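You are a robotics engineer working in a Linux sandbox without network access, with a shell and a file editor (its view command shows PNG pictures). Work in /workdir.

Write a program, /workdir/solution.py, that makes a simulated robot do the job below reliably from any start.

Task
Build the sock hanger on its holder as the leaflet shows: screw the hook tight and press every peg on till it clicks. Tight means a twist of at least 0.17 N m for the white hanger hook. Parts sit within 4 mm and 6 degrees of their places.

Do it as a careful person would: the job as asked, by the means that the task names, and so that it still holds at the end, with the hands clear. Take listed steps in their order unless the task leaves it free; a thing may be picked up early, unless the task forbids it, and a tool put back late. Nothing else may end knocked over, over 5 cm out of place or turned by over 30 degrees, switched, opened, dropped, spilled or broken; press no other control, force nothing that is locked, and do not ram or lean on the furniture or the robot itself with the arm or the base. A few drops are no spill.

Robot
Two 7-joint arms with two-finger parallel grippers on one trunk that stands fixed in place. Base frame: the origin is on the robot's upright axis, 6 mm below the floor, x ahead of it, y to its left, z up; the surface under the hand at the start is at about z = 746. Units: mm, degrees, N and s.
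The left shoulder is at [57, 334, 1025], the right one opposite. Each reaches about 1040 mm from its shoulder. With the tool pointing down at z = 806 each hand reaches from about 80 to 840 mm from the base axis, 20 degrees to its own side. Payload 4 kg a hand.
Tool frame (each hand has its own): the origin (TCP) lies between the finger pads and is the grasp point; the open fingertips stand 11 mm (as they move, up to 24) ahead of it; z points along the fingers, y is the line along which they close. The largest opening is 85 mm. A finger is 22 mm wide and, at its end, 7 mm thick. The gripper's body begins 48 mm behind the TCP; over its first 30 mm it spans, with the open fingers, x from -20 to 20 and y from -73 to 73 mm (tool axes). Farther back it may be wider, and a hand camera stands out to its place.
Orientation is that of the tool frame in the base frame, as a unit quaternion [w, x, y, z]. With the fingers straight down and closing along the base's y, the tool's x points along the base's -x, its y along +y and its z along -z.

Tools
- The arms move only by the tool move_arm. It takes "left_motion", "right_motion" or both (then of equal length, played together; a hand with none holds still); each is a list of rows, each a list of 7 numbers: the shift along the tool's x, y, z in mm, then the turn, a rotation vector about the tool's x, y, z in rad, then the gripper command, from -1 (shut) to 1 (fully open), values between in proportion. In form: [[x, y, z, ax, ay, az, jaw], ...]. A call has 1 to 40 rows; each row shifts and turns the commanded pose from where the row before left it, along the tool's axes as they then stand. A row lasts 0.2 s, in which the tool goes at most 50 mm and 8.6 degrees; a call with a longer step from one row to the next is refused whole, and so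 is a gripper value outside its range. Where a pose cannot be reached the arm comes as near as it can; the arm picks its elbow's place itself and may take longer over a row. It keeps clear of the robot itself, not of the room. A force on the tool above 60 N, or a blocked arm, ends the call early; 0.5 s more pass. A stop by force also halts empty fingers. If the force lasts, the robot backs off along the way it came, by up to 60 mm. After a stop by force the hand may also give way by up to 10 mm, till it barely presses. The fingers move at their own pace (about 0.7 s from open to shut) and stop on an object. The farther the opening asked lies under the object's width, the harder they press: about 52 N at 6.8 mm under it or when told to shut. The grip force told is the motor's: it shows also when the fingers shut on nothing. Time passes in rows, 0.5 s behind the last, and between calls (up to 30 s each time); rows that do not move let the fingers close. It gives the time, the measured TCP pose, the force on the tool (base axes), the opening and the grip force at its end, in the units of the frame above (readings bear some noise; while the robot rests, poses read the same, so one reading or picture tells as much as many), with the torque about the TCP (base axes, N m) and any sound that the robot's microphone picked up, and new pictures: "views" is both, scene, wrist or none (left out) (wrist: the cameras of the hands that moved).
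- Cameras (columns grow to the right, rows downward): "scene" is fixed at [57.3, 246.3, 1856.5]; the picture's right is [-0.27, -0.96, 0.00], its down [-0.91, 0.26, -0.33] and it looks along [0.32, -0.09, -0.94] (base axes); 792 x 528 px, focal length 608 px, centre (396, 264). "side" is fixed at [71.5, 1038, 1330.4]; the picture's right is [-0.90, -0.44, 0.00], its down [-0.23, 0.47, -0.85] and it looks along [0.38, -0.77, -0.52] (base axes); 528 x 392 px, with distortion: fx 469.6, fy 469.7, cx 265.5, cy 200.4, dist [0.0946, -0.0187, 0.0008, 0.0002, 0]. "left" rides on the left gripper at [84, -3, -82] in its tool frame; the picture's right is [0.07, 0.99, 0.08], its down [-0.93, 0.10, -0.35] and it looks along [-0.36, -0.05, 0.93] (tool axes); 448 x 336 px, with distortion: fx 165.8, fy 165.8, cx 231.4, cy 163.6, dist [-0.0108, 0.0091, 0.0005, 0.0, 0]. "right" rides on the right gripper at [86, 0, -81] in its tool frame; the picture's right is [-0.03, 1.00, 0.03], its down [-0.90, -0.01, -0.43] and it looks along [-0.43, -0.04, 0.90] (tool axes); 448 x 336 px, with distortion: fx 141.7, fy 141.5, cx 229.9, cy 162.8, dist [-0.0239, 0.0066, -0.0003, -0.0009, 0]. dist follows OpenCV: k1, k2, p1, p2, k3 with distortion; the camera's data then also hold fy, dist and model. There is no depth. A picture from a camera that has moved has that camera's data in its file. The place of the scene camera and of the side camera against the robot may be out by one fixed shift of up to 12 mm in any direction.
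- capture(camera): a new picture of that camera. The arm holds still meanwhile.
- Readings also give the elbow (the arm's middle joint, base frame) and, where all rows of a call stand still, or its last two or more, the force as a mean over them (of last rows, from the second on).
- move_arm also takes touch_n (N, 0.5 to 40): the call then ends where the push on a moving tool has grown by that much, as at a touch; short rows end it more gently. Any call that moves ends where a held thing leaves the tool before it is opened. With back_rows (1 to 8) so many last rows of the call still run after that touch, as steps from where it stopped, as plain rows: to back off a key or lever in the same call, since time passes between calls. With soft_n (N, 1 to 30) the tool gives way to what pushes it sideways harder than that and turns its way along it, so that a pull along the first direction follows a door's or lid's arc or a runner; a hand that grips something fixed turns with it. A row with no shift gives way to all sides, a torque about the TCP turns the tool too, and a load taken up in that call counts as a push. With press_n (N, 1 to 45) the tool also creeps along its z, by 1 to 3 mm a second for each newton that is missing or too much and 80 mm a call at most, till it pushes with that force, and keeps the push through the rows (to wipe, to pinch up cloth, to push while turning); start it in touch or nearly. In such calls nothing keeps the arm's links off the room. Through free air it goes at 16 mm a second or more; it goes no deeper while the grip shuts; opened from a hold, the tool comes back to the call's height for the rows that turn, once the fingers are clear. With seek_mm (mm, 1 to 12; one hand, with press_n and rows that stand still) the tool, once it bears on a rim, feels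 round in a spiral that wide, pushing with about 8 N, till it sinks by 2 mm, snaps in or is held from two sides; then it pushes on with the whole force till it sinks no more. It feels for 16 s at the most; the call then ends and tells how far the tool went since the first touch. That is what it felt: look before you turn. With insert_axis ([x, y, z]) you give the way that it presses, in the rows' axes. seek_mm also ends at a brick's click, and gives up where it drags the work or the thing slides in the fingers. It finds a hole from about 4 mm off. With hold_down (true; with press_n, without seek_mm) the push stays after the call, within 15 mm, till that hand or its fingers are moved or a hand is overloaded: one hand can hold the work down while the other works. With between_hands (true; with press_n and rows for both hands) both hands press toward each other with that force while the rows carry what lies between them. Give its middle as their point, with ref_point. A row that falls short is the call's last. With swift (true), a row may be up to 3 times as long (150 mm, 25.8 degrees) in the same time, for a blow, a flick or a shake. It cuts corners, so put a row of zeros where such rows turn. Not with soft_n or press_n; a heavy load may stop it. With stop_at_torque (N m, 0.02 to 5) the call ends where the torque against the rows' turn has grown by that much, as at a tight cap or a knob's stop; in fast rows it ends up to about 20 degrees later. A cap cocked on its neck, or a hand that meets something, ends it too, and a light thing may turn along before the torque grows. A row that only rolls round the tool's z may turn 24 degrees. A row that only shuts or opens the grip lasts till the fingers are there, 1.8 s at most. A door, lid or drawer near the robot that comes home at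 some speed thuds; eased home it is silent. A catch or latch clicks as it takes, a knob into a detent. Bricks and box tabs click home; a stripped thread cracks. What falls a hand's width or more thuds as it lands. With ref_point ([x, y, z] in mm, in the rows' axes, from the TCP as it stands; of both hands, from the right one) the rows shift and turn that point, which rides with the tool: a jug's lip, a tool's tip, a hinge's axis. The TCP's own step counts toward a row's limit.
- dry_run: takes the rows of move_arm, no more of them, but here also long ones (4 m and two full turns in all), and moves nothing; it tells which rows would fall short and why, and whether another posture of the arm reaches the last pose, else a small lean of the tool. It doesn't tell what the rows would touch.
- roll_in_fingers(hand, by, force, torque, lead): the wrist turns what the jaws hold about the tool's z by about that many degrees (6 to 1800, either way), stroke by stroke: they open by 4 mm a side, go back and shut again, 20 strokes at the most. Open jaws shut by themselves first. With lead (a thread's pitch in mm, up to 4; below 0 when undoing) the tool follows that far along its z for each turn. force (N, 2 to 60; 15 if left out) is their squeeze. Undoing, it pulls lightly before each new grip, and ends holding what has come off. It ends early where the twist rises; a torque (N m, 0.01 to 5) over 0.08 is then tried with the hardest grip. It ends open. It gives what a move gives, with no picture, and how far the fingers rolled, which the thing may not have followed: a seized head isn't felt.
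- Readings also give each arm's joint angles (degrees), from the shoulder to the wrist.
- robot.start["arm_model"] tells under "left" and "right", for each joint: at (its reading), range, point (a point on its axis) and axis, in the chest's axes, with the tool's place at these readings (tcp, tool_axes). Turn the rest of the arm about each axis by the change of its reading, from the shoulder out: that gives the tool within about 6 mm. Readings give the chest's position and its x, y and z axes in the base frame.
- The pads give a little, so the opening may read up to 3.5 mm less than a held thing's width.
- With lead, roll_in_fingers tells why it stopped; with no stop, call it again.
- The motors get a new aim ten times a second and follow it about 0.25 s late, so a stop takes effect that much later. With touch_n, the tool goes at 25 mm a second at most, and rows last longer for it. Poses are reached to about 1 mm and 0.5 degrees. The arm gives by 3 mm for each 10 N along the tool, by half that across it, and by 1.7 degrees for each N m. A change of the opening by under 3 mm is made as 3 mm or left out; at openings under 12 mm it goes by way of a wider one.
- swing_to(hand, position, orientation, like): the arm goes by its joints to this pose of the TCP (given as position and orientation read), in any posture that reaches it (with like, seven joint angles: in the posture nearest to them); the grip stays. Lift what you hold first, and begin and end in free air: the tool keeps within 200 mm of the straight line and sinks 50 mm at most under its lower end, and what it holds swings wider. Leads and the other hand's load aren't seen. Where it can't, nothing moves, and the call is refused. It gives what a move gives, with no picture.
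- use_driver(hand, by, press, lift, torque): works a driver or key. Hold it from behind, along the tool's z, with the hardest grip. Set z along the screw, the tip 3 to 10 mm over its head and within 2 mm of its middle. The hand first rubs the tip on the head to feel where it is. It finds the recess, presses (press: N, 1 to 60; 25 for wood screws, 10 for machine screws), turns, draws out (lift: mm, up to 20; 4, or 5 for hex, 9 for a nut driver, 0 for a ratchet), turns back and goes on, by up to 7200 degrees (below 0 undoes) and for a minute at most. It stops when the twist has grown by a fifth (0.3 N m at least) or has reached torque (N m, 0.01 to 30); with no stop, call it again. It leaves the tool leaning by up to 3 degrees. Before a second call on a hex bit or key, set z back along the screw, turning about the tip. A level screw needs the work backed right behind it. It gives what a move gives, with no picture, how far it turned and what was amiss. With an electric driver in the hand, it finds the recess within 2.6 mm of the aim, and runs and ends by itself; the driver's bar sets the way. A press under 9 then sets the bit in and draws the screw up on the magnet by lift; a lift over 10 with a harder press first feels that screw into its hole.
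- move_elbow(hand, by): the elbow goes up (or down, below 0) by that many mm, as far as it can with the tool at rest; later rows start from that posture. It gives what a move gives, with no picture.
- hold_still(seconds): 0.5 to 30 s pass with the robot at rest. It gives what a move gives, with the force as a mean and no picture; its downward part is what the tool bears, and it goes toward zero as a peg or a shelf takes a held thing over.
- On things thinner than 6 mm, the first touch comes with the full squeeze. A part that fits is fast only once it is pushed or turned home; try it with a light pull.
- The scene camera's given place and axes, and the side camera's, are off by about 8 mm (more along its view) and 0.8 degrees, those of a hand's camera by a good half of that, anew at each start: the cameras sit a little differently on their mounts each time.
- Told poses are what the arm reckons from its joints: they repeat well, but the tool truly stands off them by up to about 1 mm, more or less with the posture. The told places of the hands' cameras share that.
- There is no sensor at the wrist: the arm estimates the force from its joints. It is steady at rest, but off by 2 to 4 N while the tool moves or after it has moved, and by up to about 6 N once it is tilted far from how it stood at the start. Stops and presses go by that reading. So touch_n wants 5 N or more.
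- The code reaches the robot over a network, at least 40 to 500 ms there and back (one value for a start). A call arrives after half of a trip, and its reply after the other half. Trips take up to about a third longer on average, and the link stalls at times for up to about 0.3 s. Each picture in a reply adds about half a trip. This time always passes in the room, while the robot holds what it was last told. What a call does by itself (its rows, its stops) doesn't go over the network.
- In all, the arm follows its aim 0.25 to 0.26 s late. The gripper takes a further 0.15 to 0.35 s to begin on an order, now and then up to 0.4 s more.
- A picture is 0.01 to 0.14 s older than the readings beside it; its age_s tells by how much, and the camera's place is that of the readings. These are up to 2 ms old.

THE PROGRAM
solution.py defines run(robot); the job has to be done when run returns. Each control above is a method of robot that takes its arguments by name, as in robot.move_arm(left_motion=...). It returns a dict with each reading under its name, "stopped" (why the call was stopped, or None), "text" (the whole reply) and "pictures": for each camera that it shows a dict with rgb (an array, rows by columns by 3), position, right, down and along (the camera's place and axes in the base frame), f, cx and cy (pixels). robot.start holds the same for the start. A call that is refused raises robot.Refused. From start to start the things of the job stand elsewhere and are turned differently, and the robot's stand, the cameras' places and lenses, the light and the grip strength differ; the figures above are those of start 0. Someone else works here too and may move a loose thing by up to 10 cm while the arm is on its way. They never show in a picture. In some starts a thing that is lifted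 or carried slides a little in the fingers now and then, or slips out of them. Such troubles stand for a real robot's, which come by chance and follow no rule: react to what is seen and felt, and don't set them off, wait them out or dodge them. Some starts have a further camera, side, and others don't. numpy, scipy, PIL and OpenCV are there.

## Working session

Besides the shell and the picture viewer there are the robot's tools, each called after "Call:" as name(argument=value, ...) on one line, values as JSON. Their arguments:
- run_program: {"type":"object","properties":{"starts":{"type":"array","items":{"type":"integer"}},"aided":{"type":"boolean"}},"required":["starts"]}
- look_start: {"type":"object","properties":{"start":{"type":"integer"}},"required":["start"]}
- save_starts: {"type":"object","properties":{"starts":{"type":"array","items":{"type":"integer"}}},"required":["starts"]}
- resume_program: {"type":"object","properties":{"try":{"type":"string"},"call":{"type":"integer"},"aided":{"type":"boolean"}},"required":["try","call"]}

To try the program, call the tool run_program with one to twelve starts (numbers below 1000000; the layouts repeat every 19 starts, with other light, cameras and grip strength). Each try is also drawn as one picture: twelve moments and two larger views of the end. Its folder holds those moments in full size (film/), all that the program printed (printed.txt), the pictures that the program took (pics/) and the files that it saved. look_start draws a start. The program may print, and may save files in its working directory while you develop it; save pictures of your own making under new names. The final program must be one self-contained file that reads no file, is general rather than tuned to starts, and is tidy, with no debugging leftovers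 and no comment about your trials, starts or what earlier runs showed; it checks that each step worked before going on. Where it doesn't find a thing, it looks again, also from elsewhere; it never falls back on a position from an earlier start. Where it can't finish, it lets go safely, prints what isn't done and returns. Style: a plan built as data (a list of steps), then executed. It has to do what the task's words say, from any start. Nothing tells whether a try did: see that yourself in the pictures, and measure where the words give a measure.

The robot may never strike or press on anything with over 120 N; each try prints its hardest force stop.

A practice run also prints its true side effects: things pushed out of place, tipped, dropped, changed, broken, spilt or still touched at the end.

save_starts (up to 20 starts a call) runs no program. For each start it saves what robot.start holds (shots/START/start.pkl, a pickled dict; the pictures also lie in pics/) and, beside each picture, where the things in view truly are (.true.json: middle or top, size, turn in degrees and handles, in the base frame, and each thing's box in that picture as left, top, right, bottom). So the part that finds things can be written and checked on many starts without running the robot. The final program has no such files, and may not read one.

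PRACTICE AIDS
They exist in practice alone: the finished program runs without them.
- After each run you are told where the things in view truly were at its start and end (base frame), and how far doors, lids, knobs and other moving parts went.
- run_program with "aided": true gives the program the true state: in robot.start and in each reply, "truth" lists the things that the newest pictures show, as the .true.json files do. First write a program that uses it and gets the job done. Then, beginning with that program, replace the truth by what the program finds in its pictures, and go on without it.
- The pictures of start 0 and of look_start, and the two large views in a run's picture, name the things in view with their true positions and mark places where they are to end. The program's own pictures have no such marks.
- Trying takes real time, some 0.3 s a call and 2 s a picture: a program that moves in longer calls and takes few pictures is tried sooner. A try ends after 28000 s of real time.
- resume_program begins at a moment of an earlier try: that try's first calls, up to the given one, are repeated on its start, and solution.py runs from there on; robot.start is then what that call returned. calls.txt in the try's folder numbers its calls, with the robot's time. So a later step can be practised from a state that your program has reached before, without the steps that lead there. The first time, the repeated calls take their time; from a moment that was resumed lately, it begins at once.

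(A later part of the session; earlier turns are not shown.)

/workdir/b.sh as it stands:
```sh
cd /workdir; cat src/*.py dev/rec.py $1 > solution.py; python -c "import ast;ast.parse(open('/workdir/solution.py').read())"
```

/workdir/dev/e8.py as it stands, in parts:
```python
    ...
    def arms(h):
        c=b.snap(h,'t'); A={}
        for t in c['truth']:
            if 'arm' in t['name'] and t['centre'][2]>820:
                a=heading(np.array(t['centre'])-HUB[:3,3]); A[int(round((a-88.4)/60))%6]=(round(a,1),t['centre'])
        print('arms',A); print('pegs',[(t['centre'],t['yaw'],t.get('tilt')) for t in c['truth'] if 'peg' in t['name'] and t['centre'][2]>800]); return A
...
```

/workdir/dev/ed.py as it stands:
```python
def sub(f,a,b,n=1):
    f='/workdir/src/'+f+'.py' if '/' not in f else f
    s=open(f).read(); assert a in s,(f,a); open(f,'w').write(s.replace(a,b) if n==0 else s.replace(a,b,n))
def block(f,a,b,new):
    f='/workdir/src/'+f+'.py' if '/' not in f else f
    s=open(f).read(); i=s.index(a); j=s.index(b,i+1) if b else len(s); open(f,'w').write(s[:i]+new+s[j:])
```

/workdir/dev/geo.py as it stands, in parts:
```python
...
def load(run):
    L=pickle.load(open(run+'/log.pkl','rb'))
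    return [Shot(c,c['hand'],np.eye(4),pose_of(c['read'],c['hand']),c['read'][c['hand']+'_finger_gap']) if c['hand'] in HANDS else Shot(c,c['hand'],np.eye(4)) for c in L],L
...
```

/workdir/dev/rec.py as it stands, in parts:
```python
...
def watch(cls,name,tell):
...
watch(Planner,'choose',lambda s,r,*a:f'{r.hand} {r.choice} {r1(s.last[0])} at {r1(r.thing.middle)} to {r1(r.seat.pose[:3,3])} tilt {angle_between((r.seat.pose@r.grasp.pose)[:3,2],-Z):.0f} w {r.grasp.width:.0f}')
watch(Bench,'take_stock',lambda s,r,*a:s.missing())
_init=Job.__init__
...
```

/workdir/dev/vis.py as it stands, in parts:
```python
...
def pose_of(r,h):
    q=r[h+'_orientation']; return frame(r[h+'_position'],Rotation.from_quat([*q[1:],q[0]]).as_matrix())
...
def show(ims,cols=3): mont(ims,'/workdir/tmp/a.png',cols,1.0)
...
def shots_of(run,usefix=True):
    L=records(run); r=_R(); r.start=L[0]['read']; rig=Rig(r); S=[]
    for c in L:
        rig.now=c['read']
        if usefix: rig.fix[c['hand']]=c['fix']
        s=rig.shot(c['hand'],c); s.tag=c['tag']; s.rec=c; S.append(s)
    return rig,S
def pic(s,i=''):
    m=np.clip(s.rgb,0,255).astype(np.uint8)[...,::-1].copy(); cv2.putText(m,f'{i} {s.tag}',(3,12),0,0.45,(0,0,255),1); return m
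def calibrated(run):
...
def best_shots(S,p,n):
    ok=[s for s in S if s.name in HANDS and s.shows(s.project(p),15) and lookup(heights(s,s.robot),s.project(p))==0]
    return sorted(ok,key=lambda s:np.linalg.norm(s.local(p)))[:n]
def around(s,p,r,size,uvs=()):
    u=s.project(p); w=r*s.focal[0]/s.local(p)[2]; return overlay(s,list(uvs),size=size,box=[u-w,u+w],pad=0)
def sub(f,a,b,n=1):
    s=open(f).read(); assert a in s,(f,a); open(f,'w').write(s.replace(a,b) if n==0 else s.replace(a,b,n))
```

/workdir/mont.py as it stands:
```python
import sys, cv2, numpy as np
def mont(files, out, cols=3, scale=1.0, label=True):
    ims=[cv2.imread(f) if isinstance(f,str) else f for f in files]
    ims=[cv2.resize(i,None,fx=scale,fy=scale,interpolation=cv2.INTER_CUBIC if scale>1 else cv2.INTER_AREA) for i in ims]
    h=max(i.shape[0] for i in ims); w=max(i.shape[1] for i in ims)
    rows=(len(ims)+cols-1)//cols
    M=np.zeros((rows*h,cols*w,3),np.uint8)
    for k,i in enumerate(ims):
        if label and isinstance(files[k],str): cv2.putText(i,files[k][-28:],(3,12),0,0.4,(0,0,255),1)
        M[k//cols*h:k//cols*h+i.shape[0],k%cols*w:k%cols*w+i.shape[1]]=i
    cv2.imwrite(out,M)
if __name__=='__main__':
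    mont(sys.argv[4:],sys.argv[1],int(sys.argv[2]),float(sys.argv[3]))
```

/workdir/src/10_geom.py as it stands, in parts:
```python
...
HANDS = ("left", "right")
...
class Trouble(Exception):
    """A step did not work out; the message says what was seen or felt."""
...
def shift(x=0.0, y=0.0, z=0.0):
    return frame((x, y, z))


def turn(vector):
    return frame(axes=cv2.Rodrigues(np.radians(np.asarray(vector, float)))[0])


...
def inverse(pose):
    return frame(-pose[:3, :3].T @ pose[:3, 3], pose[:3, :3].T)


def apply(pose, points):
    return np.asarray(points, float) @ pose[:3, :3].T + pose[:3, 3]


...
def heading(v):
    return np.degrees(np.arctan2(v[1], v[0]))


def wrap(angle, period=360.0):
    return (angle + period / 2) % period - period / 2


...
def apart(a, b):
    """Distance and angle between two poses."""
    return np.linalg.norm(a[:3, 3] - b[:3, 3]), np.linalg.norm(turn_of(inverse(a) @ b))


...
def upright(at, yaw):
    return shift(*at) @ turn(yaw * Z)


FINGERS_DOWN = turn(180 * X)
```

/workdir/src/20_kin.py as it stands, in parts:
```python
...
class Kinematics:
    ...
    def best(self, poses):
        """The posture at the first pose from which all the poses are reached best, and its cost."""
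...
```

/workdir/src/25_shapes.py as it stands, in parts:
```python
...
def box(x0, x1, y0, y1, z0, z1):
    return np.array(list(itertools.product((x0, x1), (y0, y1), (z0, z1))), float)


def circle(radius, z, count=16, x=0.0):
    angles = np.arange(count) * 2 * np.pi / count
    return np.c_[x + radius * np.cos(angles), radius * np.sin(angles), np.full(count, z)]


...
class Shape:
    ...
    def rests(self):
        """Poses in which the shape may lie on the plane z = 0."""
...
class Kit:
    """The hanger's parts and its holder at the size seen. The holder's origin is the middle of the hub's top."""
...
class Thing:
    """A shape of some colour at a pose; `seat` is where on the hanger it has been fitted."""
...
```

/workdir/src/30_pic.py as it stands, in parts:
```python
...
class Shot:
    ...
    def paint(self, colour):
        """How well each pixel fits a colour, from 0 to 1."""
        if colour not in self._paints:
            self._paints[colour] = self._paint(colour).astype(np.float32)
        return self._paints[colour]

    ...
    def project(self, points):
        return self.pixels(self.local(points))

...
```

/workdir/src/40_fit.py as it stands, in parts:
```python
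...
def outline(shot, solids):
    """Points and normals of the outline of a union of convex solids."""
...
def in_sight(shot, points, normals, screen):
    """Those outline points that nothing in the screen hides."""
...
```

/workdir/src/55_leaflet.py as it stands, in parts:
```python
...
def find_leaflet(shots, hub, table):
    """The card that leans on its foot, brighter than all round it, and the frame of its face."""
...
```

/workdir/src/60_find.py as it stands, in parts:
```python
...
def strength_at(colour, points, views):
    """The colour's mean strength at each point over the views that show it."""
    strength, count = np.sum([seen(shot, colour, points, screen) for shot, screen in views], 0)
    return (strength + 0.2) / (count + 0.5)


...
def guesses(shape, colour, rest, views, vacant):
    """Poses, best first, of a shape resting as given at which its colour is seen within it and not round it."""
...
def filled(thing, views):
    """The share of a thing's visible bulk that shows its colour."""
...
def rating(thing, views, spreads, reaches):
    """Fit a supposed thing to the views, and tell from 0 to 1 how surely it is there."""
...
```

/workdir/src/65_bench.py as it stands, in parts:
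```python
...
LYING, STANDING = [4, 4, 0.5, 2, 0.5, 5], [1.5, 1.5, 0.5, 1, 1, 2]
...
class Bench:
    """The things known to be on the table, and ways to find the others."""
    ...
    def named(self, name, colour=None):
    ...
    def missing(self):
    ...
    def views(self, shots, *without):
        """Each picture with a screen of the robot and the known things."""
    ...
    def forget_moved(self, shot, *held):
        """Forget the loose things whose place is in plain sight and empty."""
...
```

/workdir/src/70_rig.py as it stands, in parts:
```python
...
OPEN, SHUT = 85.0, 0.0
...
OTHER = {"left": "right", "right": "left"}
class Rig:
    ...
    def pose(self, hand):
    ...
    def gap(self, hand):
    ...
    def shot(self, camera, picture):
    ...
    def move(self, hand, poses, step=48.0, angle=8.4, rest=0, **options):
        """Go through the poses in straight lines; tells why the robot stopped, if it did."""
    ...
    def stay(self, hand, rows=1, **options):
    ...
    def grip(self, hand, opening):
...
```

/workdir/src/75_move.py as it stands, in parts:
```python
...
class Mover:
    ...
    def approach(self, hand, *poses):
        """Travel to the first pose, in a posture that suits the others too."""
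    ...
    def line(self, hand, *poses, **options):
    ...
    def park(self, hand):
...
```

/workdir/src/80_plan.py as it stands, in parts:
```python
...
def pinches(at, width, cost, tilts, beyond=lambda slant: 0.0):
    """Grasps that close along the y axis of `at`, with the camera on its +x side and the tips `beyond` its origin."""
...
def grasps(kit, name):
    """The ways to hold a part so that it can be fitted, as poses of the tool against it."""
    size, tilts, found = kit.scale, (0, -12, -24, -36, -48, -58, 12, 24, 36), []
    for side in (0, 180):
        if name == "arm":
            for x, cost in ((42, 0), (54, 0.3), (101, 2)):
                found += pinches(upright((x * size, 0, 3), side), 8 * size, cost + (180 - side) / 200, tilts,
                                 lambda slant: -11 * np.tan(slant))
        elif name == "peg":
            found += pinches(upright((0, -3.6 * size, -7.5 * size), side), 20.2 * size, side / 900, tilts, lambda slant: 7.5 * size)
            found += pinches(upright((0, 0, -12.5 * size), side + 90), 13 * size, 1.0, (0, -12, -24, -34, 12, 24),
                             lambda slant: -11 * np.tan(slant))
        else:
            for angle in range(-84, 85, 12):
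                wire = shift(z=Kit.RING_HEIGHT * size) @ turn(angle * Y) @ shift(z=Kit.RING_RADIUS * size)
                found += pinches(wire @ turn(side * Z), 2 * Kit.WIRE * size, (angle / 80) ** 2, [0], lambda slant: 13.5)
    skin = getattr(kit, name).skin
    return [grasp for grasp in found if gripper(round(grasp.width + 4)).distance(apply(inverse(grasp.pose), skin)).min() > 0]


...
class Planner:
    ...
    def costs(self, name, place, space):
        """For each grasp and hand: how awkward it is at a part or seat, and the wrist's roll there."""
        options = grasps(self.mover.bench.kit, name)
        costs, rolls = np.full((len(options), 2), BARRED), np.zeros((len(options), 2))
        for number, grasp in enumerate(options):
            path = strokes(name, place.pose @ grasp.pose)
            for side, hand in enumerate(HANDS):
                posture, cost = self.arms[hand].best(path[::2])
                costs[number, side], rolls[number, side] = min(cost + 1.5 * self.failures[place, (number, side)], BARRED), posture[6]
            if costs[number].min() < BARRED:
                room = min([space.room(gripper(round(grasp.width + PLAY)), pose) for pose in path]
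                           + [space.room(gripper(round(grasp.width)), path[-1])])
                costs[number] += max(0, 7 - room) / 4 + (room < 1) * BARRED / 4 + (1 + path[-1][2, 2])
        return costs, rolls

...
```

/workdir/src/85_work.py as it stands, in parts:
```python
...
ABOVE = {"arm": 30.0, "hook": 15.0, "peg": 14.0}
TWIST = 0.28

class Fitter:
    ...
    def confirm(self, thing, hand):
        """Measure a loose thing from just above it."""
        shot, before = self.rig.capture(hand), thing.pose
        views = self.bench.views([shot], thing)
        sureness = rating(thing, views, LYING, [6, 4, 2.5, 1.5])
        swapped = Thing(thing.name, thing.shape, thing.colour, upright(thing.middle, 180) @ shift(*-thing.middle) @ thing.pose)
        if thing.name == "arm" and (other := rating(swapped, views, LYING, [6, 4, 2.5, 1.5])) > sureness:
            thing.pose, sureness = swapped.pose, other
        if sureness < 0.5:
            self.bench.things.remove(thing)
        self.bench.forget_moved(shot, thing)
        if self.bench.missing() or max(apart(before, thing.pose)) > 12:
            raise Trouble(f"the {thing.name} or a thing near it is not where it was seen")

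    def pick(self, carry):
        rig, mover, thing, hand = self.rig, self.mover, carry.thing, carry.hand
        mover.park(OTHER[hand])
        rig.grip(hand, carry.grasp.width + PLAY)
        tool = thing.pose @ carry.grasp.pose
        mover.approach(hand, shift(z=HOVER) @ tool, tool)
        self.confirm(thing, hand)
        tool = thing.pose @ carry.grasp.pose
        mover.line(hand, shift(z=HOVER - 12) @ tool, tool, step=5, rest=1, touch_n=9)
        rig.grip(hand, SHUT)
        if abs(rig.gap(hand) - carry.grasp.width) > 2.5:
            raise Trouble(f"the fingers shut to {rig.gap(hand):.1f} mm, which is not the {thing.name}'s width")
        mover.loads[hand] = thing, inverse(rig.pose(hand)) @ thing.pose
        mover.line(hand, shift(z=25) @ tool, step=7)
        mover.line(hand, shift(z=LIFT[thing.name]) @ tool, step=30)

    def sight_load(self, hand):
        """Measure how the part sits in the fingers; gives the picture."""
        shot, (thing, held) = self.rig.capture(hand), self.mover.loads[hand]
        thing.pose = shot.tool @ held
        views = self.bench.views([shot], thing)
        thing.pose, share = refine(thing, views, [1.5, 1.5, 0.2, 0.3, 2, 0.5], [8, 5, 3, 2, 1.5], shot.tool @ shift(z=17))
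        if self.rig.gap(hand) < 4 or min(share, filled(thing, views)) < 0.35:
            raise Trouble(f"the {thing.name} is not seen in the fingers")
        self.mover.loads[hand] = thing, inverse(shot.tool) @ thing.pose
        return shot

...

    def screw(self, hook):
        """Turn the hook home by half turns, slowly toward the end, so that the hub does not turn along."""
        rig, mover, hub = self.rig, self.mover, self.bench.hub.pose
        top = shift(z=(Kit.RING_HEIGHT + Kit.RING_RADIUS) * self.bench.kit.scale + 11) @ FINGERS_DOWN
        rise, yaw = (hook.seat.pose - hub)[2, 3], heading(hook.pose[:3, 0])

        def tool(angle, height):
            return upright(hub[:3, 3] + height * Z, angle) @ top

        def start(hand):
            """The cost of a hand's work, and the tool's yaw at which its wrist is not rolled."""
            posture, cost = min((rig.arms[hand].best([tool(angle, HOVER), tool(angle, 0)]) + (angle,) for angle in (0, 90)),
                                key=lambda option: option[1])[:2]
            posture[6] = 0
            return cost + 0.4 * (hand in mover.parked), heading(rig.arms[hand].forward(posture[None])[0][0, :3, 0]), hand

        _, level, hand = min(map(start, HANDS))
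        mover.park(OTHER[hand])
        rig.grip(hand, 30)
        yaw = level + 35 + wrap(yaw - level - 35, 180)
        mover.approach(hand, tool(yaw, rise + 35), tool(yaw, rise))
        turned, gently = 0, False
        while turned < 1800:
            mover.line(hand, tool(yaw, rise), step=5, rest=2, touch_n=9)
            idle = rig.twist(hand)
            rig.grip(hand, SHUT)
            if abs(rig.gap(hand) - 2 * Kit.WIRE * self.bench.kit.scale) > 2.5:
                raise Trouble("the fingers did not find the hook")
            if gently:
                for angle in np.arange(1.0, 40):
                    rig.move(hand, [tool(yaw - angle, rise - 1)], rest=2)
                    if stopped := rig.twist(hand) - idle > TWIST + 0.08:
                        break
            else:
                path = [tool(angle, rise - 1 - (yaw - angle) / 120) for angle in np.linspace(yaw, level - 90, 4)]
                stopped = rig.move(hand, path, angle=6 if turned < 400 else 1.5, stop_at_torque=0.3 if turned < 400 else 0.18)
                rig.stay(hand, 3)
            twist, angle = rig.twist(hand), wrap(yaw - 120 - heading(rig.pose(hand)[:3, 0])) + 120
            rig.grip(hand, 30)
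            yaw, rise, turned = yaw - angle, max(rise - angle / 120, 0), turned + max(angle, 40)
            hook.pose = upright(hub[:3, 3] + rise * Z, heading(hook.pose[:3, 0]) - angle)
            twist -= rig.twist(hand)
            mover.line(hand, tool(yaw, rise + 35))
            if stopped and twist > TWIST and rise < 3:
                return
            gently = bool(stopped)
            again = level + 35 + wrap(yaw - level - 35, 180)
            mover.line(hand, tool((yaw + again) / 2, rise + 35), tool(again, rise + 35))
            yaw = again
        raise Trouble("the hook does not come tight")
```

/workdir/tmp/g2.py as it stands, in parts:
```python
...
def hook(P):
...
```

```bash
cd /workdir; grep -E '^( >|TROU)' runs/015_start0/out.txt | tr -d ',' | cut -c1-150; grep -n -A16 'STEP screw' runs/015_start5/out.txt | head -24 | tr -d ',' | cut -c1-150
```

```text
 > take_stock [('hook' 'plastic' 1)]
 > take_stock [('hook' 'plastic' 1)]
 > take_stock [('hook' 'plastic' 1)]
TROUBLE find all parts: not found: 1 hook
 > take_stock []
 > choose left (12 0) 0.2 at [610.9 245.7 757.7] to [453.8 140.6 840.9] tilt 12 w 8
 > confirm true[-0.9 0.4 -0.7] 0 t0 [0.8 -0.2 -0.0 -0.3 -0.0 -0.2] q0.92 [2.6 -0.0 0.0 -0.1 -0.1 -0.0] q0.72
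 > sight_load true[0.3 -0.2 -1.0] -0 t0 [-0.9 0.6 -0.0 0.0 0.9 -0.0] q1.00
 > sight_seat [0.0 0.0 0.0 0.0 0.0 0.0] [0.0 0.0 0.0] q0.00
 > lower True [0.1 1.0 0.7 0.1 -0.3 -0.0]
 > check [0.0 0.0 0.0 0.0 0.0 0.0] true[-0.5 0.2 -0.8] -0 t0 [-0.0 0.7 0.1 -0.0 0.1 0.2] q0.93
 > choose left (35 0) 0.3 at [283.6 175.9 757.3] to [438.0 150.4 840.9] tilt 24 w 8
 > confirm true[-69.1 -1.3 -0.4] -179 t0 [0.1 9.9 0.0 -0.5 -0.0 0.3] q0.31 [0.3 -0.1 0.0 0.8 0.0 -0.3] q0.43
TROUBLE fit arm 2: the arm or a thing near it is not where it was seen
 > choose left (17 0) 0.3 at [293.6 174.5 757.3] to [454.8 177.7 840.9] tilt 24 w 8
 > confirm true[-70.5 4.6 -0.4] 175 t0 [-1.5 0.9 0.0 -0.7 0.0 5.9] q0.20 [0.2 1.9 0.0 -0.0 -0.0 -4.6] q0.19
TROUBLE fit arm 2: the arm or a thing near it is not where it was seen
 > take_stock []
 > choose left (23 0) 0.5 at [285.1 102.9 757.1] to [438.0 150.4 840.9] tilt 36 w 8
 > confirm true[0.6 -0.8 -0.2] 0 t0 [-0.5 -0.3 0.0 -0.1 -0.1 0.2] q0.76 [0.3 0.0 0.0 0.5 -0.0 0.5] q0.45
 > sight_load true[0.3 -0.2 -0.5] 1 t0 [0.1 -0.7 -0.0 -0.0 0.2 -0.0] q1.00
 > sight_seat [0.0 0.0 0.0 0.0 0.0 0.0] [0.0 0.0 0.0] q0.00
 > lower True [-0.2 0.0 -0.5 -0.0 0.3 0.1]
 > check [0.0 0.0 0.0 0.0 0.0 0.0] true[0.1 0.5 -0.8] -0 t0 [0.0 0.2 0.2 -0.1 -0.1 -0.1] q0.91
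 > choose left (39 0) 0.1 at [336.6 344.1 757.6] to [438.5 168.9 840.9] tilt 12 w 8
 > confirm true[-0.5 0.3 -0.6] 0 t0 [0.1 -0.2 -0.0 0.1 -0.0 0.3] q0.93 [0.3 -0.0 0.0 0.9 -0.0 -0.1] q0.68
 > sight_load true[0.2 -0.2 -0.5] -0 t0 [0.4 0.1 0.0 0.0 -0.7 -0.2] q0.99
 > sight_seat [0.1 0.1 -0.0 0.0 0.0 0.0] [-0.1 0.0 0.0] q0.96
 > lower True [0.1 -0.2 -0.3 0.1 -0.2 -0.1]
 > check [0.0 0.0 0.0 0.0 0.0 0.0] true[0.8 -0.5 -0.8] -0 t0 [0.3 -0.4 0.4 0.0 0.2 -0.1] q0.98
 > choose left (7 0) 0.2 at [608.9 444.8 757.4] to [454.8 177.7 840.9] tilt 0 w 8
 > confirm true[0.6 0.3 -0.2] 0 t0 [-0.5 -0.3 -0.1 0.1 -0.2 0.0] q0.68 [0.5 0.0 0.0 -0.1 -0.0 -0.1] q0.61
 > sight_load true[0.2 0.2 -0.9] -0 t1 [0.1 -0.5 -0.0 -0.0 0.6 -0.2] q0.96
 > sight_seat [-0.0 0.3 -0.0 0.0 0.0 -0.3] [-0.3 0.2 -0.3] q1.00
 > lower True [-0.0 -0.9 -0.5 -0.2 -0.3 0.0]
 > check [0.0 0.0 0.0 0.0 0.0 0.0] true[0.2 -1.2 -0.8] -0 t0 [0.0 -0.7 -0.2 -0.0 -0.2 -0.1] q0.99
 > choose left (7 0) 0.1 at [648.0 334.2 757.6] to [470.6 167.9 840.9] tilt 0 w 8
 > confirm true[0.3 -0.0 -0.4] 0 t0 [-0.4 -0.1 -0.2 0.3 -0.2 -0.1] q0.71 [0.5 -0.0 0.0 0.6 -0.0 -0.0] q0.61
 > sight_load true[0.5 0.2 -3.2] -0 t1 [-0.2 -0.9 0.0 -0.0 2.4 -0.2] q0.99
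 > sight_seat [0.3 0.2 -0.0 0.0 0.0 -0.1] [0.3 0.2 -0.1] q0.92
 > lower True [-1.2 -1.1 -0.1 -0.5 -1.9 -0.4]
 > check [0.0 0.0 0.0 0.0 0.0 0.0] true[-1.5 -1.2 -0.8] -0 t0 [-0.7 -1.3 -0.1 0.0 -0.2 -0.5] q0.95
 > choose left (12 0) 0.1 at [392.0 396.0 757.3] to [470.1 149.4 840.9] tilt 12 w 8
 > confirm true[-0.8 -0.7 -0.3] 0 t0 [0.8 0.7 0.0 -0.1 -0.0 -0.1] q0.84 [2.2 -0.0 0.0 -0.2 -0.0 -0.1] q0.69
 > sight_load true[-0.6 -0.2 -0.4] -0 t1 [-0.9 -0.1 -0.0 -0.0 0.8 -0.2] q0.95
 > sight_seat [0.0 0.0 0.0 0.0 0.0 0.0] [0.0 0.0 0.0] q0.00
 > lower True [0.3 0.1 0.1 0.1 -0.4 -0.1]
 > check [0.0 0.0 0.0 0.0 0.0 0.0] true[-1.0 -0.7 -0.8] -0 t0 [-0.7 -0.1 -0.1 0.0 -0.4 -0.1] q0.99
 > choose left (2 0) 1.1 at [326.8 584.4 778.6] to [454.3 159.1 871.5] tilt 60 w 9
 > confirm true[0.7 -0.2 0.2] -179 t94 [0.5 0.3 0.1 -0.2 0.3 -0.4] q0.93
 > sight_load true[-3.0 -0.4 4.5] 180 t1 [-2.4 -0.3 -0.0 -0.0 -1.5 -0.0] q0.86
TROUBLE set the hook on the hub: the hook is not seen in the fingers
 > take_stock []
 > choose left (22 0) 0.0 at [313.0 12.0 801.4] to [454.3 159.1 871.5] tilt 0 w 9
 > confirm true[-0.4 -0.3 -0.4] -179 t0 [-0.3 -0.7 -0.0 0.5 0.0 1.0] q0.91
 > sight_load true[-0.1 0.0 -0.4] 180 t1 [0.6 -0.7 0.0 0.1 -0.8 -0.0] q0.90
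 > sight_seat [0.1 0.2 -0.0 0.0 0.0 0.2] [-0.0 -0.2 0.2] q1.00
 > lower True [0.1 0.5 0.4 0.1 0.1 -0.1]
 > check [0.5 0.5 0.3 0.3 -0.0 -0.1] true[-0.1 -0.4 0.1] 180 t0 [-0.2 -0.3 0.3 -0.2 -0.2 -0.3] q0.87
TROUBLE screw the hook tight: the left hand fell short of its aim
TROUBLE screw the hook tight: the left hand fell short of its aim
TROUBLE screw the hook tight: the left hand fell short of its aim
219:STEP screw the hook tight
220-  339 move l [451 -57 997] err [-0.4 -0.1 -0.1] 0.2 F[-2.7 -2.0 -0.2] Tz -0.13 gap 30.4 
221-  340 move l [ 450  -57 1067] err [-0.3 -0.3 0.4] 0.2 F[-3.2 -1.8 -1.7] Tz 0.02 gap 30.4 
222-  340-344 swing l [ 427  -79 1037] by 51 dq 2 err 0.4 gap 30.4 [48 34 0 61 0 85 -92] 
223-  344 move l [ 427  -79 1002] err [-0.0 0.7 -0.7] 0.3 F[0.6 0.1 0.3] Tz -0.02 gap 30.4 
224-  347 move l [427 -79 967] err [0.4 0.0 -0.8] 0.4 F[-0.8 0.2 3.1] Tz 0.0 gap 30.4 touch_n=9 
225-  348 move l [428 -79 967] err [0.0 0.0 0.1] 0.0 F[-1.2 0.0 3.3] Tz 0.02 gap 8.0 
226-  357 move l [427 -79 965] err [-0.0 -0.1 1.5] 0.1 F[-1.0 1.2 1.5] Tz -0.19 gap 8.0 stop_at_torque=0.3 
227-  358 move l [427 -79 966] err [0.0 0.0 0.1] 0.0 F[-1.0 1.4 1.4] Tz -0.19 gap 8.0 
228-  360 move l [427 -79 966] err [0.0 -0.1 -0.0] 0.0 F[-1.2 0.7 1.3] Tz -0.26 gap 30.4 
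229-  361 move l [ 427  -79 1001] err [-0.0 0.2 0.9] 0.1 F[-0.1 0.3 -0.8] Tz -0.06 gap 30.4 
230-  366 move l [ 427  -79 1001] err [0.3 -0.3 0.8] 0.1 F[-0.5 1.1 1.7] Tz -0.12 gap 30.4 
231-  368 move l [427 -79 966] err [0.2 0.0 0.3] 0.2 F[-0.7 1.5 2.2] Tz -0.12 gap 30.4 touch_n=9 
232-  370 move l [428 -79 966] err [0.0 0.0 0.0] 0.0 F[-0.6 1.2 2.5] Tz -0.11 gap 8.0 
233-  377 move l [427 -79 963] err [0.2 0.0 1.2] 0.2 F[0.4 -0.2 0.1] Tz -0.01 gap 8.0 stop_at_torque=0.3 
234-  378 move l [428 -79 965] err [-0.1 0.1 0.1] 0.2 F[0.2 -0.1 0.2] Tz -0.02 gap 8.0 
235-  379 move l [427 -79 965] err [-0.6 0.7 -0.0] 0.3 F[0.2 -0.4 -0.7] Tz -0.01 gap 30.4 
--
296:STEP screw the hook tight
297-  468 move l [426 -78 987] err [-0.2 0.0 0.1] 0.2 F[-0.9 -0.5 0.1] Tz 0.05 gap 30.4 
298-  468-470 swing l [ 427  -79 1002] by 16 dq 0 err 0.4 gap 30.4 [48 35 0 66 0 79 -43] 
299-  472 move l [427 -79 967] err [-0.1 -0.1 -0.4] 0.1 F[-2.5 -0.1 0.6] Tz -0.13 gap 30.4 touch_n=9 
300-  474 move l [427 -79 967] err [0.1 -0.1 0.1] 0.1 F[-2.5 -0.4 1.1] Tz -0.14 gap 8.0 
301-  475 move l [427 -79 965] err [-0.1 -0.2 1.7] 118.4 F[-0.9 -2.0 1.9] Tz -0.05 gap 8.0 stop_at_torque=0.3 stopped in row 5 (left hand): the torque
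```

```bash
cd /workdir && cat > lg.sh <<'E'
# lg.sh run pattern before after [max]
grep -m${5:-1} -B$3 -A$4 -- "$2" /workdir/runs/$1/out.txt | tr -d ',' | sed 's/stopped in row/@/; s/ (left hand)//; s/ (right hand)//' | cut -c1-140
E
sh lg.sh 015_start0 'TROUBLE set' 5 9; sh lg.sh 015_start5 'TROUBLE screw' 22 0; sed -n 300,303p runs/015_start5/out.txt | cut -c1-140
cat >> dev/vis.py <<'E'
def bench_at(s):
    c=s.rec; b=Bench.__new__(Bench); b.kit=Kit(c['scale']); b.things=[]
    for n,col,p,seat in c['things']:
        sh={'holder':b.kit.stand,'leaflet':Shape([box(0,1,0,1,0,1)])}.get(n) or getattr(b.kit,n); t=Thing(n,sh,col,p); t.seat=seat or None; b.things.append(t)
    b.stand,b.hub,b.leaflet=b.things[:3]; b.table=b.stand.pose[2,3]+c['scale']*Kit.TABLE; b.load=None
    for h,(i,held) in c['loads'].items():
        b.load=b.things[i]; b.load.pose=(s.tool if h==s.name else pose_of(c['read'],h))@held
    return b
def drawn(s,i='',k=1.0,paint=None):
    m=np.clip(s.rgb,0,255).astype(np.uint8)[...,::-1].copy()
    b=bench_at(s) if 'things' in s.rec else None
    if paint:
        if b: b.views([s])
        m=(np.dstack([s.paint(paint)]*3)*255).astype(np.uint8)
    k*=448/m.shape[1]; m=cv2.resize(m,None,fx=k,fy=k,interpolation=cv2.INTER_CUBIC)
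    for t in (b.things[3:] if b else []):
        try: P,N=in_sight(s,*outline(s,t.solids),b.views([s],t)[0][1])
        except Exception: continue
        for u in s.project(P)[::3]: cv2.circle(m,tuple(int(x) for x in (u+.5)*k),0 if k<1.3 else 1,(0,0,255),-1)
    cv2.putText(m,f'{i} {s.tag}',(3,12),0,0.45,(0,0,255),1); return m
E
cat > sl.py <<'E'
# sl.py cols scale run:idx,a-b,idx/paint ...
exec(open('/workdir/dev/vis.py').read())
ims=[]; k=float(sys.argv[2])
for arg in sys.argv[3:]:
    run,what=arg.split(':'); rig,S=shots_of(run)
    for a in what.split(','):
        a,*pa=a.split('/'); p=a.split('-')
        ims+=[cv2.resize(drawn(S[i],i,k,*pa),(int(448*k),int(336*k))) for i in range(int(p[0]),int(p[-1])+1) if i<len(S)]
mont(ims,'/workdir/tmp/a.png',int(sys.argv[1]),1.0)
E
grep -E 'pic.*(sight|conf|fit)' runs/015_start0/out.txt | tr -d '\n' | sed 's/pic//g'
```

```text
  430-438 swing l [ 443  129 1054] by 126 dq 0 err 0.0 gap 7.9 [58 37 0 81 46 102 -133] 
  439 move l [ 443  129 1019] err [-0.1 0.0 -0.4] 0.2 F[0.5 3.5 2.0] Tz -0.28 gap 7.9 
  441 move l [443 129 984] err [0.3 -0.1 0.3] 0.2 F[1.3 3.0 2.4] Tz -0.04 gap 7.9 
  pic 61 sight_load
 > sight_load true[-3.0 -0.4 4.5] 180 t1 [-2.4 -0.3 -0.0 -0.0 -1.5 -0.0] q0.86
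TROUBLE set the hook on the hub: the hook is not seen in the fingers
  443 move l [443 129 984] err [0.2 0.2 0.2] 0.4 F[0.9 3.6 1.9] Tz -0.14 gap 23.8 
  444 move l [ 443  129 1029] err [-0.1 0.2 0.1] 0.3 F[-0.7 3.9 1.6] Tz -0.68 gap 23.8 
STEP set the hook on the hub
  446 move l [ 443  129 1029] err [-0.2 0.1 -0.1] 0.2 F[-0.7 3.9 1.5] Tz -0.69 gap 85.0 
  446-451 swing l [ 394  385 1021] by 85 dq 4 err 0.3 gap 85.0 [-10 6 0 105 0 69 -50] 
  pic 62 look
  451-453 swing l [ 604  385 1021] by 41 dq 0 err 0.7 gap 85.0 [-6 34 0 64 0 82 -50] 
  pic 63 look
  453-455 swing l [ 605  585 1021] by 20 dq 1 err 0.8 gap 85.0 [-25 43 0 47 0 90 -50] 
  443 move l [427 -79 962] err [-0.0 -0.1 1.0] 0.3 F[2.8 0.4 10.6] Tz -0.16 gap 8.0 
  444 move l [427 -79 962] err [-0.0 0.0 0.9] 0.3 F[2.5 -0.3 10.5] Tz -0.23 gap 8.0 
  446 move l [427 -79 962] err [0.2 -0.2 0.9] 0.1 F[3.4 0.5 9.9] Tz -0.23 gap 8.0 
  447 move l [427 -79 962] err [-0.0 -0.2 0.9] 0.2 F[4.0 1.2 11.7] Tz -0.25 gap 8.0 
  448 move l [427 -79 962] err [0.3 -0.3 0.9] 0.1 F[3.1 0.5 11.7] Tz -0.08 gap 8.0 
  449 move l [427 -79 962] err [0.1 -0.2 0.9] 0.1 F[3.5 0.8 11.9] Tz -0.09 gap 8.0 
  450 move l [427 -79 962] err [0.2 0.0 0.9] 0.3 F[2.7 0.3 12.2] Tz -0.08 gap 8.0 
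  451 move l [427 -79 962] err [0.3 -0.3 0.9] 0.2 F[3.0 1.1 13.1] Tz -0.05 gap 8.0 
  452 move l [427 -79 962] err [0.2 -0.3 0.9] 0.2 F[2.8 0.3 12.8] Tz 0.08 gap 8.0 
  454 move l [427 -79 962] err [0.3 -0.2 0.8] 0.3 F[2.4 -0.1 13.3] Tz -0.08 gap 8.0 
  455 move l [427 -79 962] err [0.1 -0.3 0.8] 0.3 F[2.7 0.6 15.1] Tz -0.15 gap 8.0 
  456 move l [427 -79 962] err [-0.6 -0.2 0.7] 0.3 F[3.2 -0.4 15.5] Tz -0.18 gap 8.0 
  457 move l [427 -79 962] err [-0.2 -0.2 0.5] 0.2 F[2.7 0.2 15.8] Tz -0.17 gap 8.0 
  458 move l [427 -79 962] err [-0.4 -0.3 0.5] 0.2 F[2.9 -0.4 15.6] Tz -0.08 gap 8.0 
  459 move l [427 -79 962] err [-0.5 -0.2 0.5] 0.2 F[2.7 -0.7 15.5] Tz -0.18 gap 8.0 
  461 move l [427 -79 962] err [-0.2 -0.1 0.5] 0.2 F[3.0 -0.7 15.2] Tz -0.18 gap 8.0 
  462 move l [427 -79 962] err [-0.2 -0.1 0.5] 0.1 F[3.4 -0.6 15.6] Tz -0.33 gap 8.0 
  463 move l [427 -79 962] err [-0.1 -0.1 0.5] 0.2 F[3.0 -0.6 15.7] Tz -0.27 gap 8.0 
  464 move l [427 -79 962] err [-0.7 0.0 0.5] 0.2 F[3.2 -0.6 16.4] Tz -0.3 gap 8.0 
  465 move l [427 -79 962] err [-0.0 -0.1 0.4] 0.2 F[2.2 0.3 17.7] Tz -0.25 gap 8.0 
  467 move l [427 -79 962] err [-0.2 -0.2 0.3] 0.0 F[0.6 -0.1 0.5] Tz -0.2 gap 30.4 
  468 move l [427 -79 998] err [-1.0 1.2 -10.6] 0.7 F[-0.8 -0.5 -0.3] Tz 0.06 gap 30.4 
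TROUBLE screw the hook tight: the left hand fell short of its aim
  474 move l [427 -79 967] err [0.1, -0.1, 0.1] 0.1 F[-2.5, -0.4, 1.1] Tz -0.14 gap 8.0 
  475 move l [427 -79 965] err [-0.1, -0.2, 1.7] 118.4 F[-0.9, -2.0, 1.9] Tz -0.05 gap 8.0 stop_at_torque=0.3 stopped in row 5 (left hand): 
  476 move l [427 -79 967] err [-0.1, -0.1, 0.0] 0.2 F[-0.9, -1.7, 1.2] Tz -0.03 gap 8.0 
  478 move l [427 -79 967] err [-0.1, -0.1, 0.0] 0.1 F[-1.1, -1.9, 1.1] Tz -0.02 gap 29.5 
   36 confirm   37 sight_load   38 fit   39 confirm   40 confirm   45 confirm   46 sight_load   47 fit   48 confirm   49 sight_load   50 fit   51 confirm   52 sight_load   53 fit   54 confirm   55 sight_load   56 fit   57 confirm   58 sight_load   59 fit   60 confirm   61 sight_load   66 confirm   67 sight_load   68 fit
```

```bash
cd /workdir && sed -n 236,256p runs/015_start5/out.txt | tr -d , | cut -c1-130 | grep -v 'gap 30'; python sl.py 4 1.0 015_start0:37,39,40,55,60,61,61/plastic,62,63,66,67,68
```

```text
  389 move l [428 -79 964] err [0.0 0.0 -0.1] 0.1 F[-1.0 -0.8 2.7] Tz -0.04 gap 8.0 
  397 move l [427 -79 962] err [0.2 -0.1 1.9] 0.2 F[-2.0 1.3 0.0] Tz -0.31 gap 8.0 stop_at_torque=0.3 
  398 move l [428 -79 964] err [0.0 0.1 -0.1] 0.1 F[-1.9 1.4 0.3] Tz -0.3 gap 8.0 
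  410 move l [427 -79 962] err [0.0 -0.1 0.1] 0.0 F[0.4 0.0 1.2] Tz -0.02 gap 8.0 
  412 move l [427 -79 960] err [0.1 -0.1 2.1] 172.5 F[-0.4 -0.6 0.3] Tz -0.19 gap 8.0 stop_at_torque=0.18 stopped in row 7 (left h
  414 move l [427 -79 962] err [-0.1 0.0 0.0] 0.0 F[-0.2 -0.5 0.0] Tz -0.18 gap 8.0 
  420 move l [428 -79 963] err [0.0 -0.1 0.1] 0.0 F[-0.9 0.6 1.9] Tz -0.13 gap 8.0 
  422 move l [427 -79 962] err [0.7 0.2 1.2] 0.3 F[-0.1 0.7 3.9] Tz -0.06 gap 8.0 
  423 move l [427 -79 962] err [0.6 0.1 1.1] 0.3 F[0.4 0.6 4.3] Tz -0.09 gap 8.0 
  424 move l [427 -79 962] err [0.5 -0.1 1.1] 0.4 F[0.3 1.0 5.5] Tz 0.06 gap 8.0 
```

View /workdir/tmp/a.png

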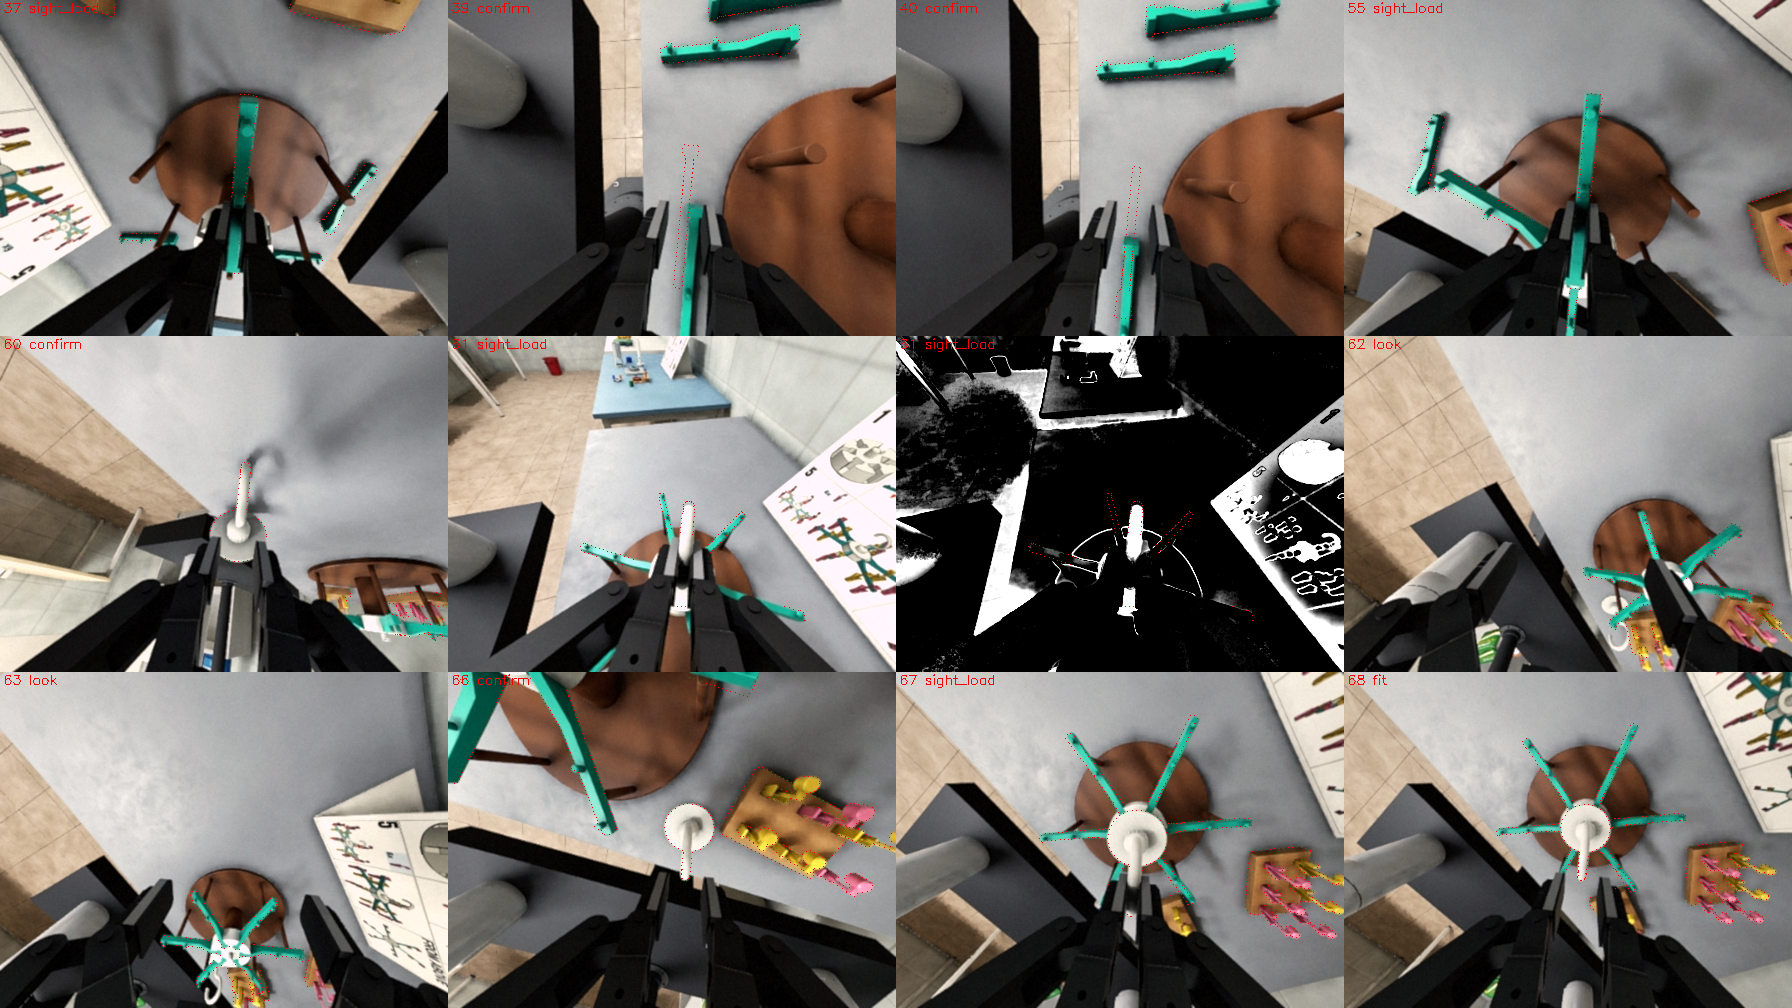

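```bash
cd /workdir && python - <<'E'
import sys; sys.path.insert(0,'/workdir/dev')
from ed import *
sub('80_plan','costs[number] += max(0, 7 - room) / 4','costs[number] += grasp.cost + max(0, 7 - room) / 4')
sub('80_plan','''                found += pinches(wire @ turn(side * Z), 2 * Kit.WIRE * size, (angle / 80) ** 2, [0], lambda slant: 13.5)''','''                hidden = angle < -12 if side == 0 else angle > 12
                found += pinches(wire @ turn(side * Z), 2 * Kit.WIRE * size, (angle / 80) ** 2 + 3 * hidden, [0], lambda slant: 13.5)''')
block('85_work','        if sureness < 0.5:','    def pick','''        changed = max(apart(before, thing.pose)) > 6
        if sureness < (0.8 if changed else 0.5):
            self.bench.things.remove(thing)
        self.bench.forget_moved(shot, thing)
        if changed or self.bench.missing():
            raise Trouble(f"the {thing.name} or a thing near it is not where it was seen")

''')
sub('85_work','''        if self.rig.gap(hand) < 4 or min(share, filled(thing, views)) < 0.35:
            raise Trouble(f"the {thing.name} is not seen in the fingers")
        self.mover.loads[hand] = thing, inverse(shot.tool) @ thing.pose
''','''        if self.rig.gap(hand) < 2:
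            raise Trouble(f"the {thing.name} has left the fingers")
        if share > 0.35:
            self.mover.loads[hand] = thing, inverse(shot.tool) @ thing.pose
''')
block('85_work','    def screw(',None,'''    def screw(self, hook):
        """Turn the hook home stroke by stroke, slowly toward the end, so that the hub does not turn along."""
        rig, mover, size = self.rig, self.mover, self.bench.kit.scale
        top = shift(z=(Kit.RING_HEIGHT + Kit.RING_RADIUS) * size + 11) @ FINGERS_DOWN
        hub = self.bench.hub.pose[:3, 3]

        def tool(angle, rise=0.0):
            return upright([*hub[:2], max(hook.pose[2, 3], hub[2]) + rise], angle) @ top

        def ease(hand):
            """The cost of a hand's work, and the tool's yaw at which its wrist is not rolled."""
            level = heading(hub - rig.arms[hand].shoulder)
            return rig.arms[hand].best([tool(level, 35), tool(level)])[1] + 0.4 * (hand in mover.parked), level, hand

        _, level, hand = min(map(ease, HANDS))
        mover.park(OTHER[hand])
        rig.grip(hand, 30)
        firm = 0
        for _ in range(10):
            yaw = level + 35 + wrap(heading(hook.pose[:3, 0]) - level - 35, 180)
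            mover.approach(hand, tool(yaw, 35), tool(yaw))
            mover.line(hand, tool(yaw), step=5, rest=1, touch_n=9)
            for _ in range(20):
                turned, twist = self.twist(hand, yaw - level + 90, hook.pose[2, 3] - hub[2] > 4.5 * size)
                yaw, hook.pose = yaw - turned, hook.pose @ upright(-turned / 360 * PITCH * Z, -turned)
                firm = (firm if turned < 12 else 0) + (twist > TWIST)
                if firm == 2 or yaw < level - 85:
                    break
            mover.line(hand, tool(yaw, 35))
            if firm == 2:
                hook.pose[2, 3] = hub[2]
                return
        raise Trouble("the hook does not come tight")

    def twist(self, hand, angle, briskly):
        """Grip the hook, turn it and let go; tells how far it went and the twist that was let off at the end."""
        rig = self.rig
        rig.grip(hand, SHUT)
        if abs(rig.gap(hand) - 2 * Kit.WIRE * self.bench.kit.scale) > 2.5:
            raise Trouble("the fingers did not find the hook")
        start, angle = rig.pose(hand), angle if briskly else min(angle, 36)
        path = [rig.aim[hand] @ upright(part / 360 * PITCH * Z, part) for part in (angle / 3, 2 * angle / 3, angle)]
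        rig.move(hand, path, angle=6 if briskly else 1, stop_at_torque=0.4 if briskly else 0.25)
        rig.stay(hand, 3)
        turned, twist = (heading((inverse(start) @ rig.pose(hand))[:3, 0]) + 20) % 360 - 20, rig.twist(hand)
        rig.grip(hand, 30)
        rig.stay(hand, 3)
        return turned, twist - rig.twist(hand)
''')
sub('85_work','TWIST = 0.28','TWIST, PITCH = 0.26, 3.0')
sub('/workdir/dev/rec.py',"watch(Bench,","watch(Fitter,'twist',lambda s,r,*a:np.round(r,2))\nwatch(Job,'measure_arms',lambda s,r,*a:'')\nwatch(Bench,")
E
sh b.sh; cat > tmp/k1.py <<'E'
exec(open('dev/vis.py').read())
rig,S=shots_of('015_start0'); b=bench_at(S[36]); hook=b.named('hook')[0]; b.things.remove(hook)
H=[s for s in S[:24] if s.tag=='look']
for s in H: s.pose=s.told@rig.fix[s.name]
b.leaflet=b.things[2]=find_leaflet(H,b.hub.pose[:3,3],b.table)[0]
V=b.views(H); print(strength_at('plastic',apply(hook.pose,hook.shape.core),V),rating(hook,V,LYING,[5,3,2,1.5]))
print([np.round(apply(g,hook.shape.middle)[:2]).tolist() for g in itertools.islice(guesses(hook.shape,'plastic',shift(z=b.table)@hook.shape.rests[0],V,b.vacant),12)])
ims=[]
for s in best_shots(H,hook.middle,6):
    ims.append(around(s,hook.middle,110,200)); pa=s.paint('plastic'); s.rgb=np.dstack([pa]*3)*255; ims.append(around(s,hook.middle,110,200))
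show(ims,6)
E
python tmp/k1.py
```

```text
[0.67 0.31 0.58 0.39 0.52 0.54 0.56 0.53 0.58 0.53 0.53 0.69 0.54 0.54 0.54 0.45 0.57 0.5  0.53 0.61] 0.7732550864477166
[[267.0, -78.0], [282.0, -55.0], [251.0, 506.0], [273.0, -39.0], [223.0, 520.0], [279.0, -26.0]]
```

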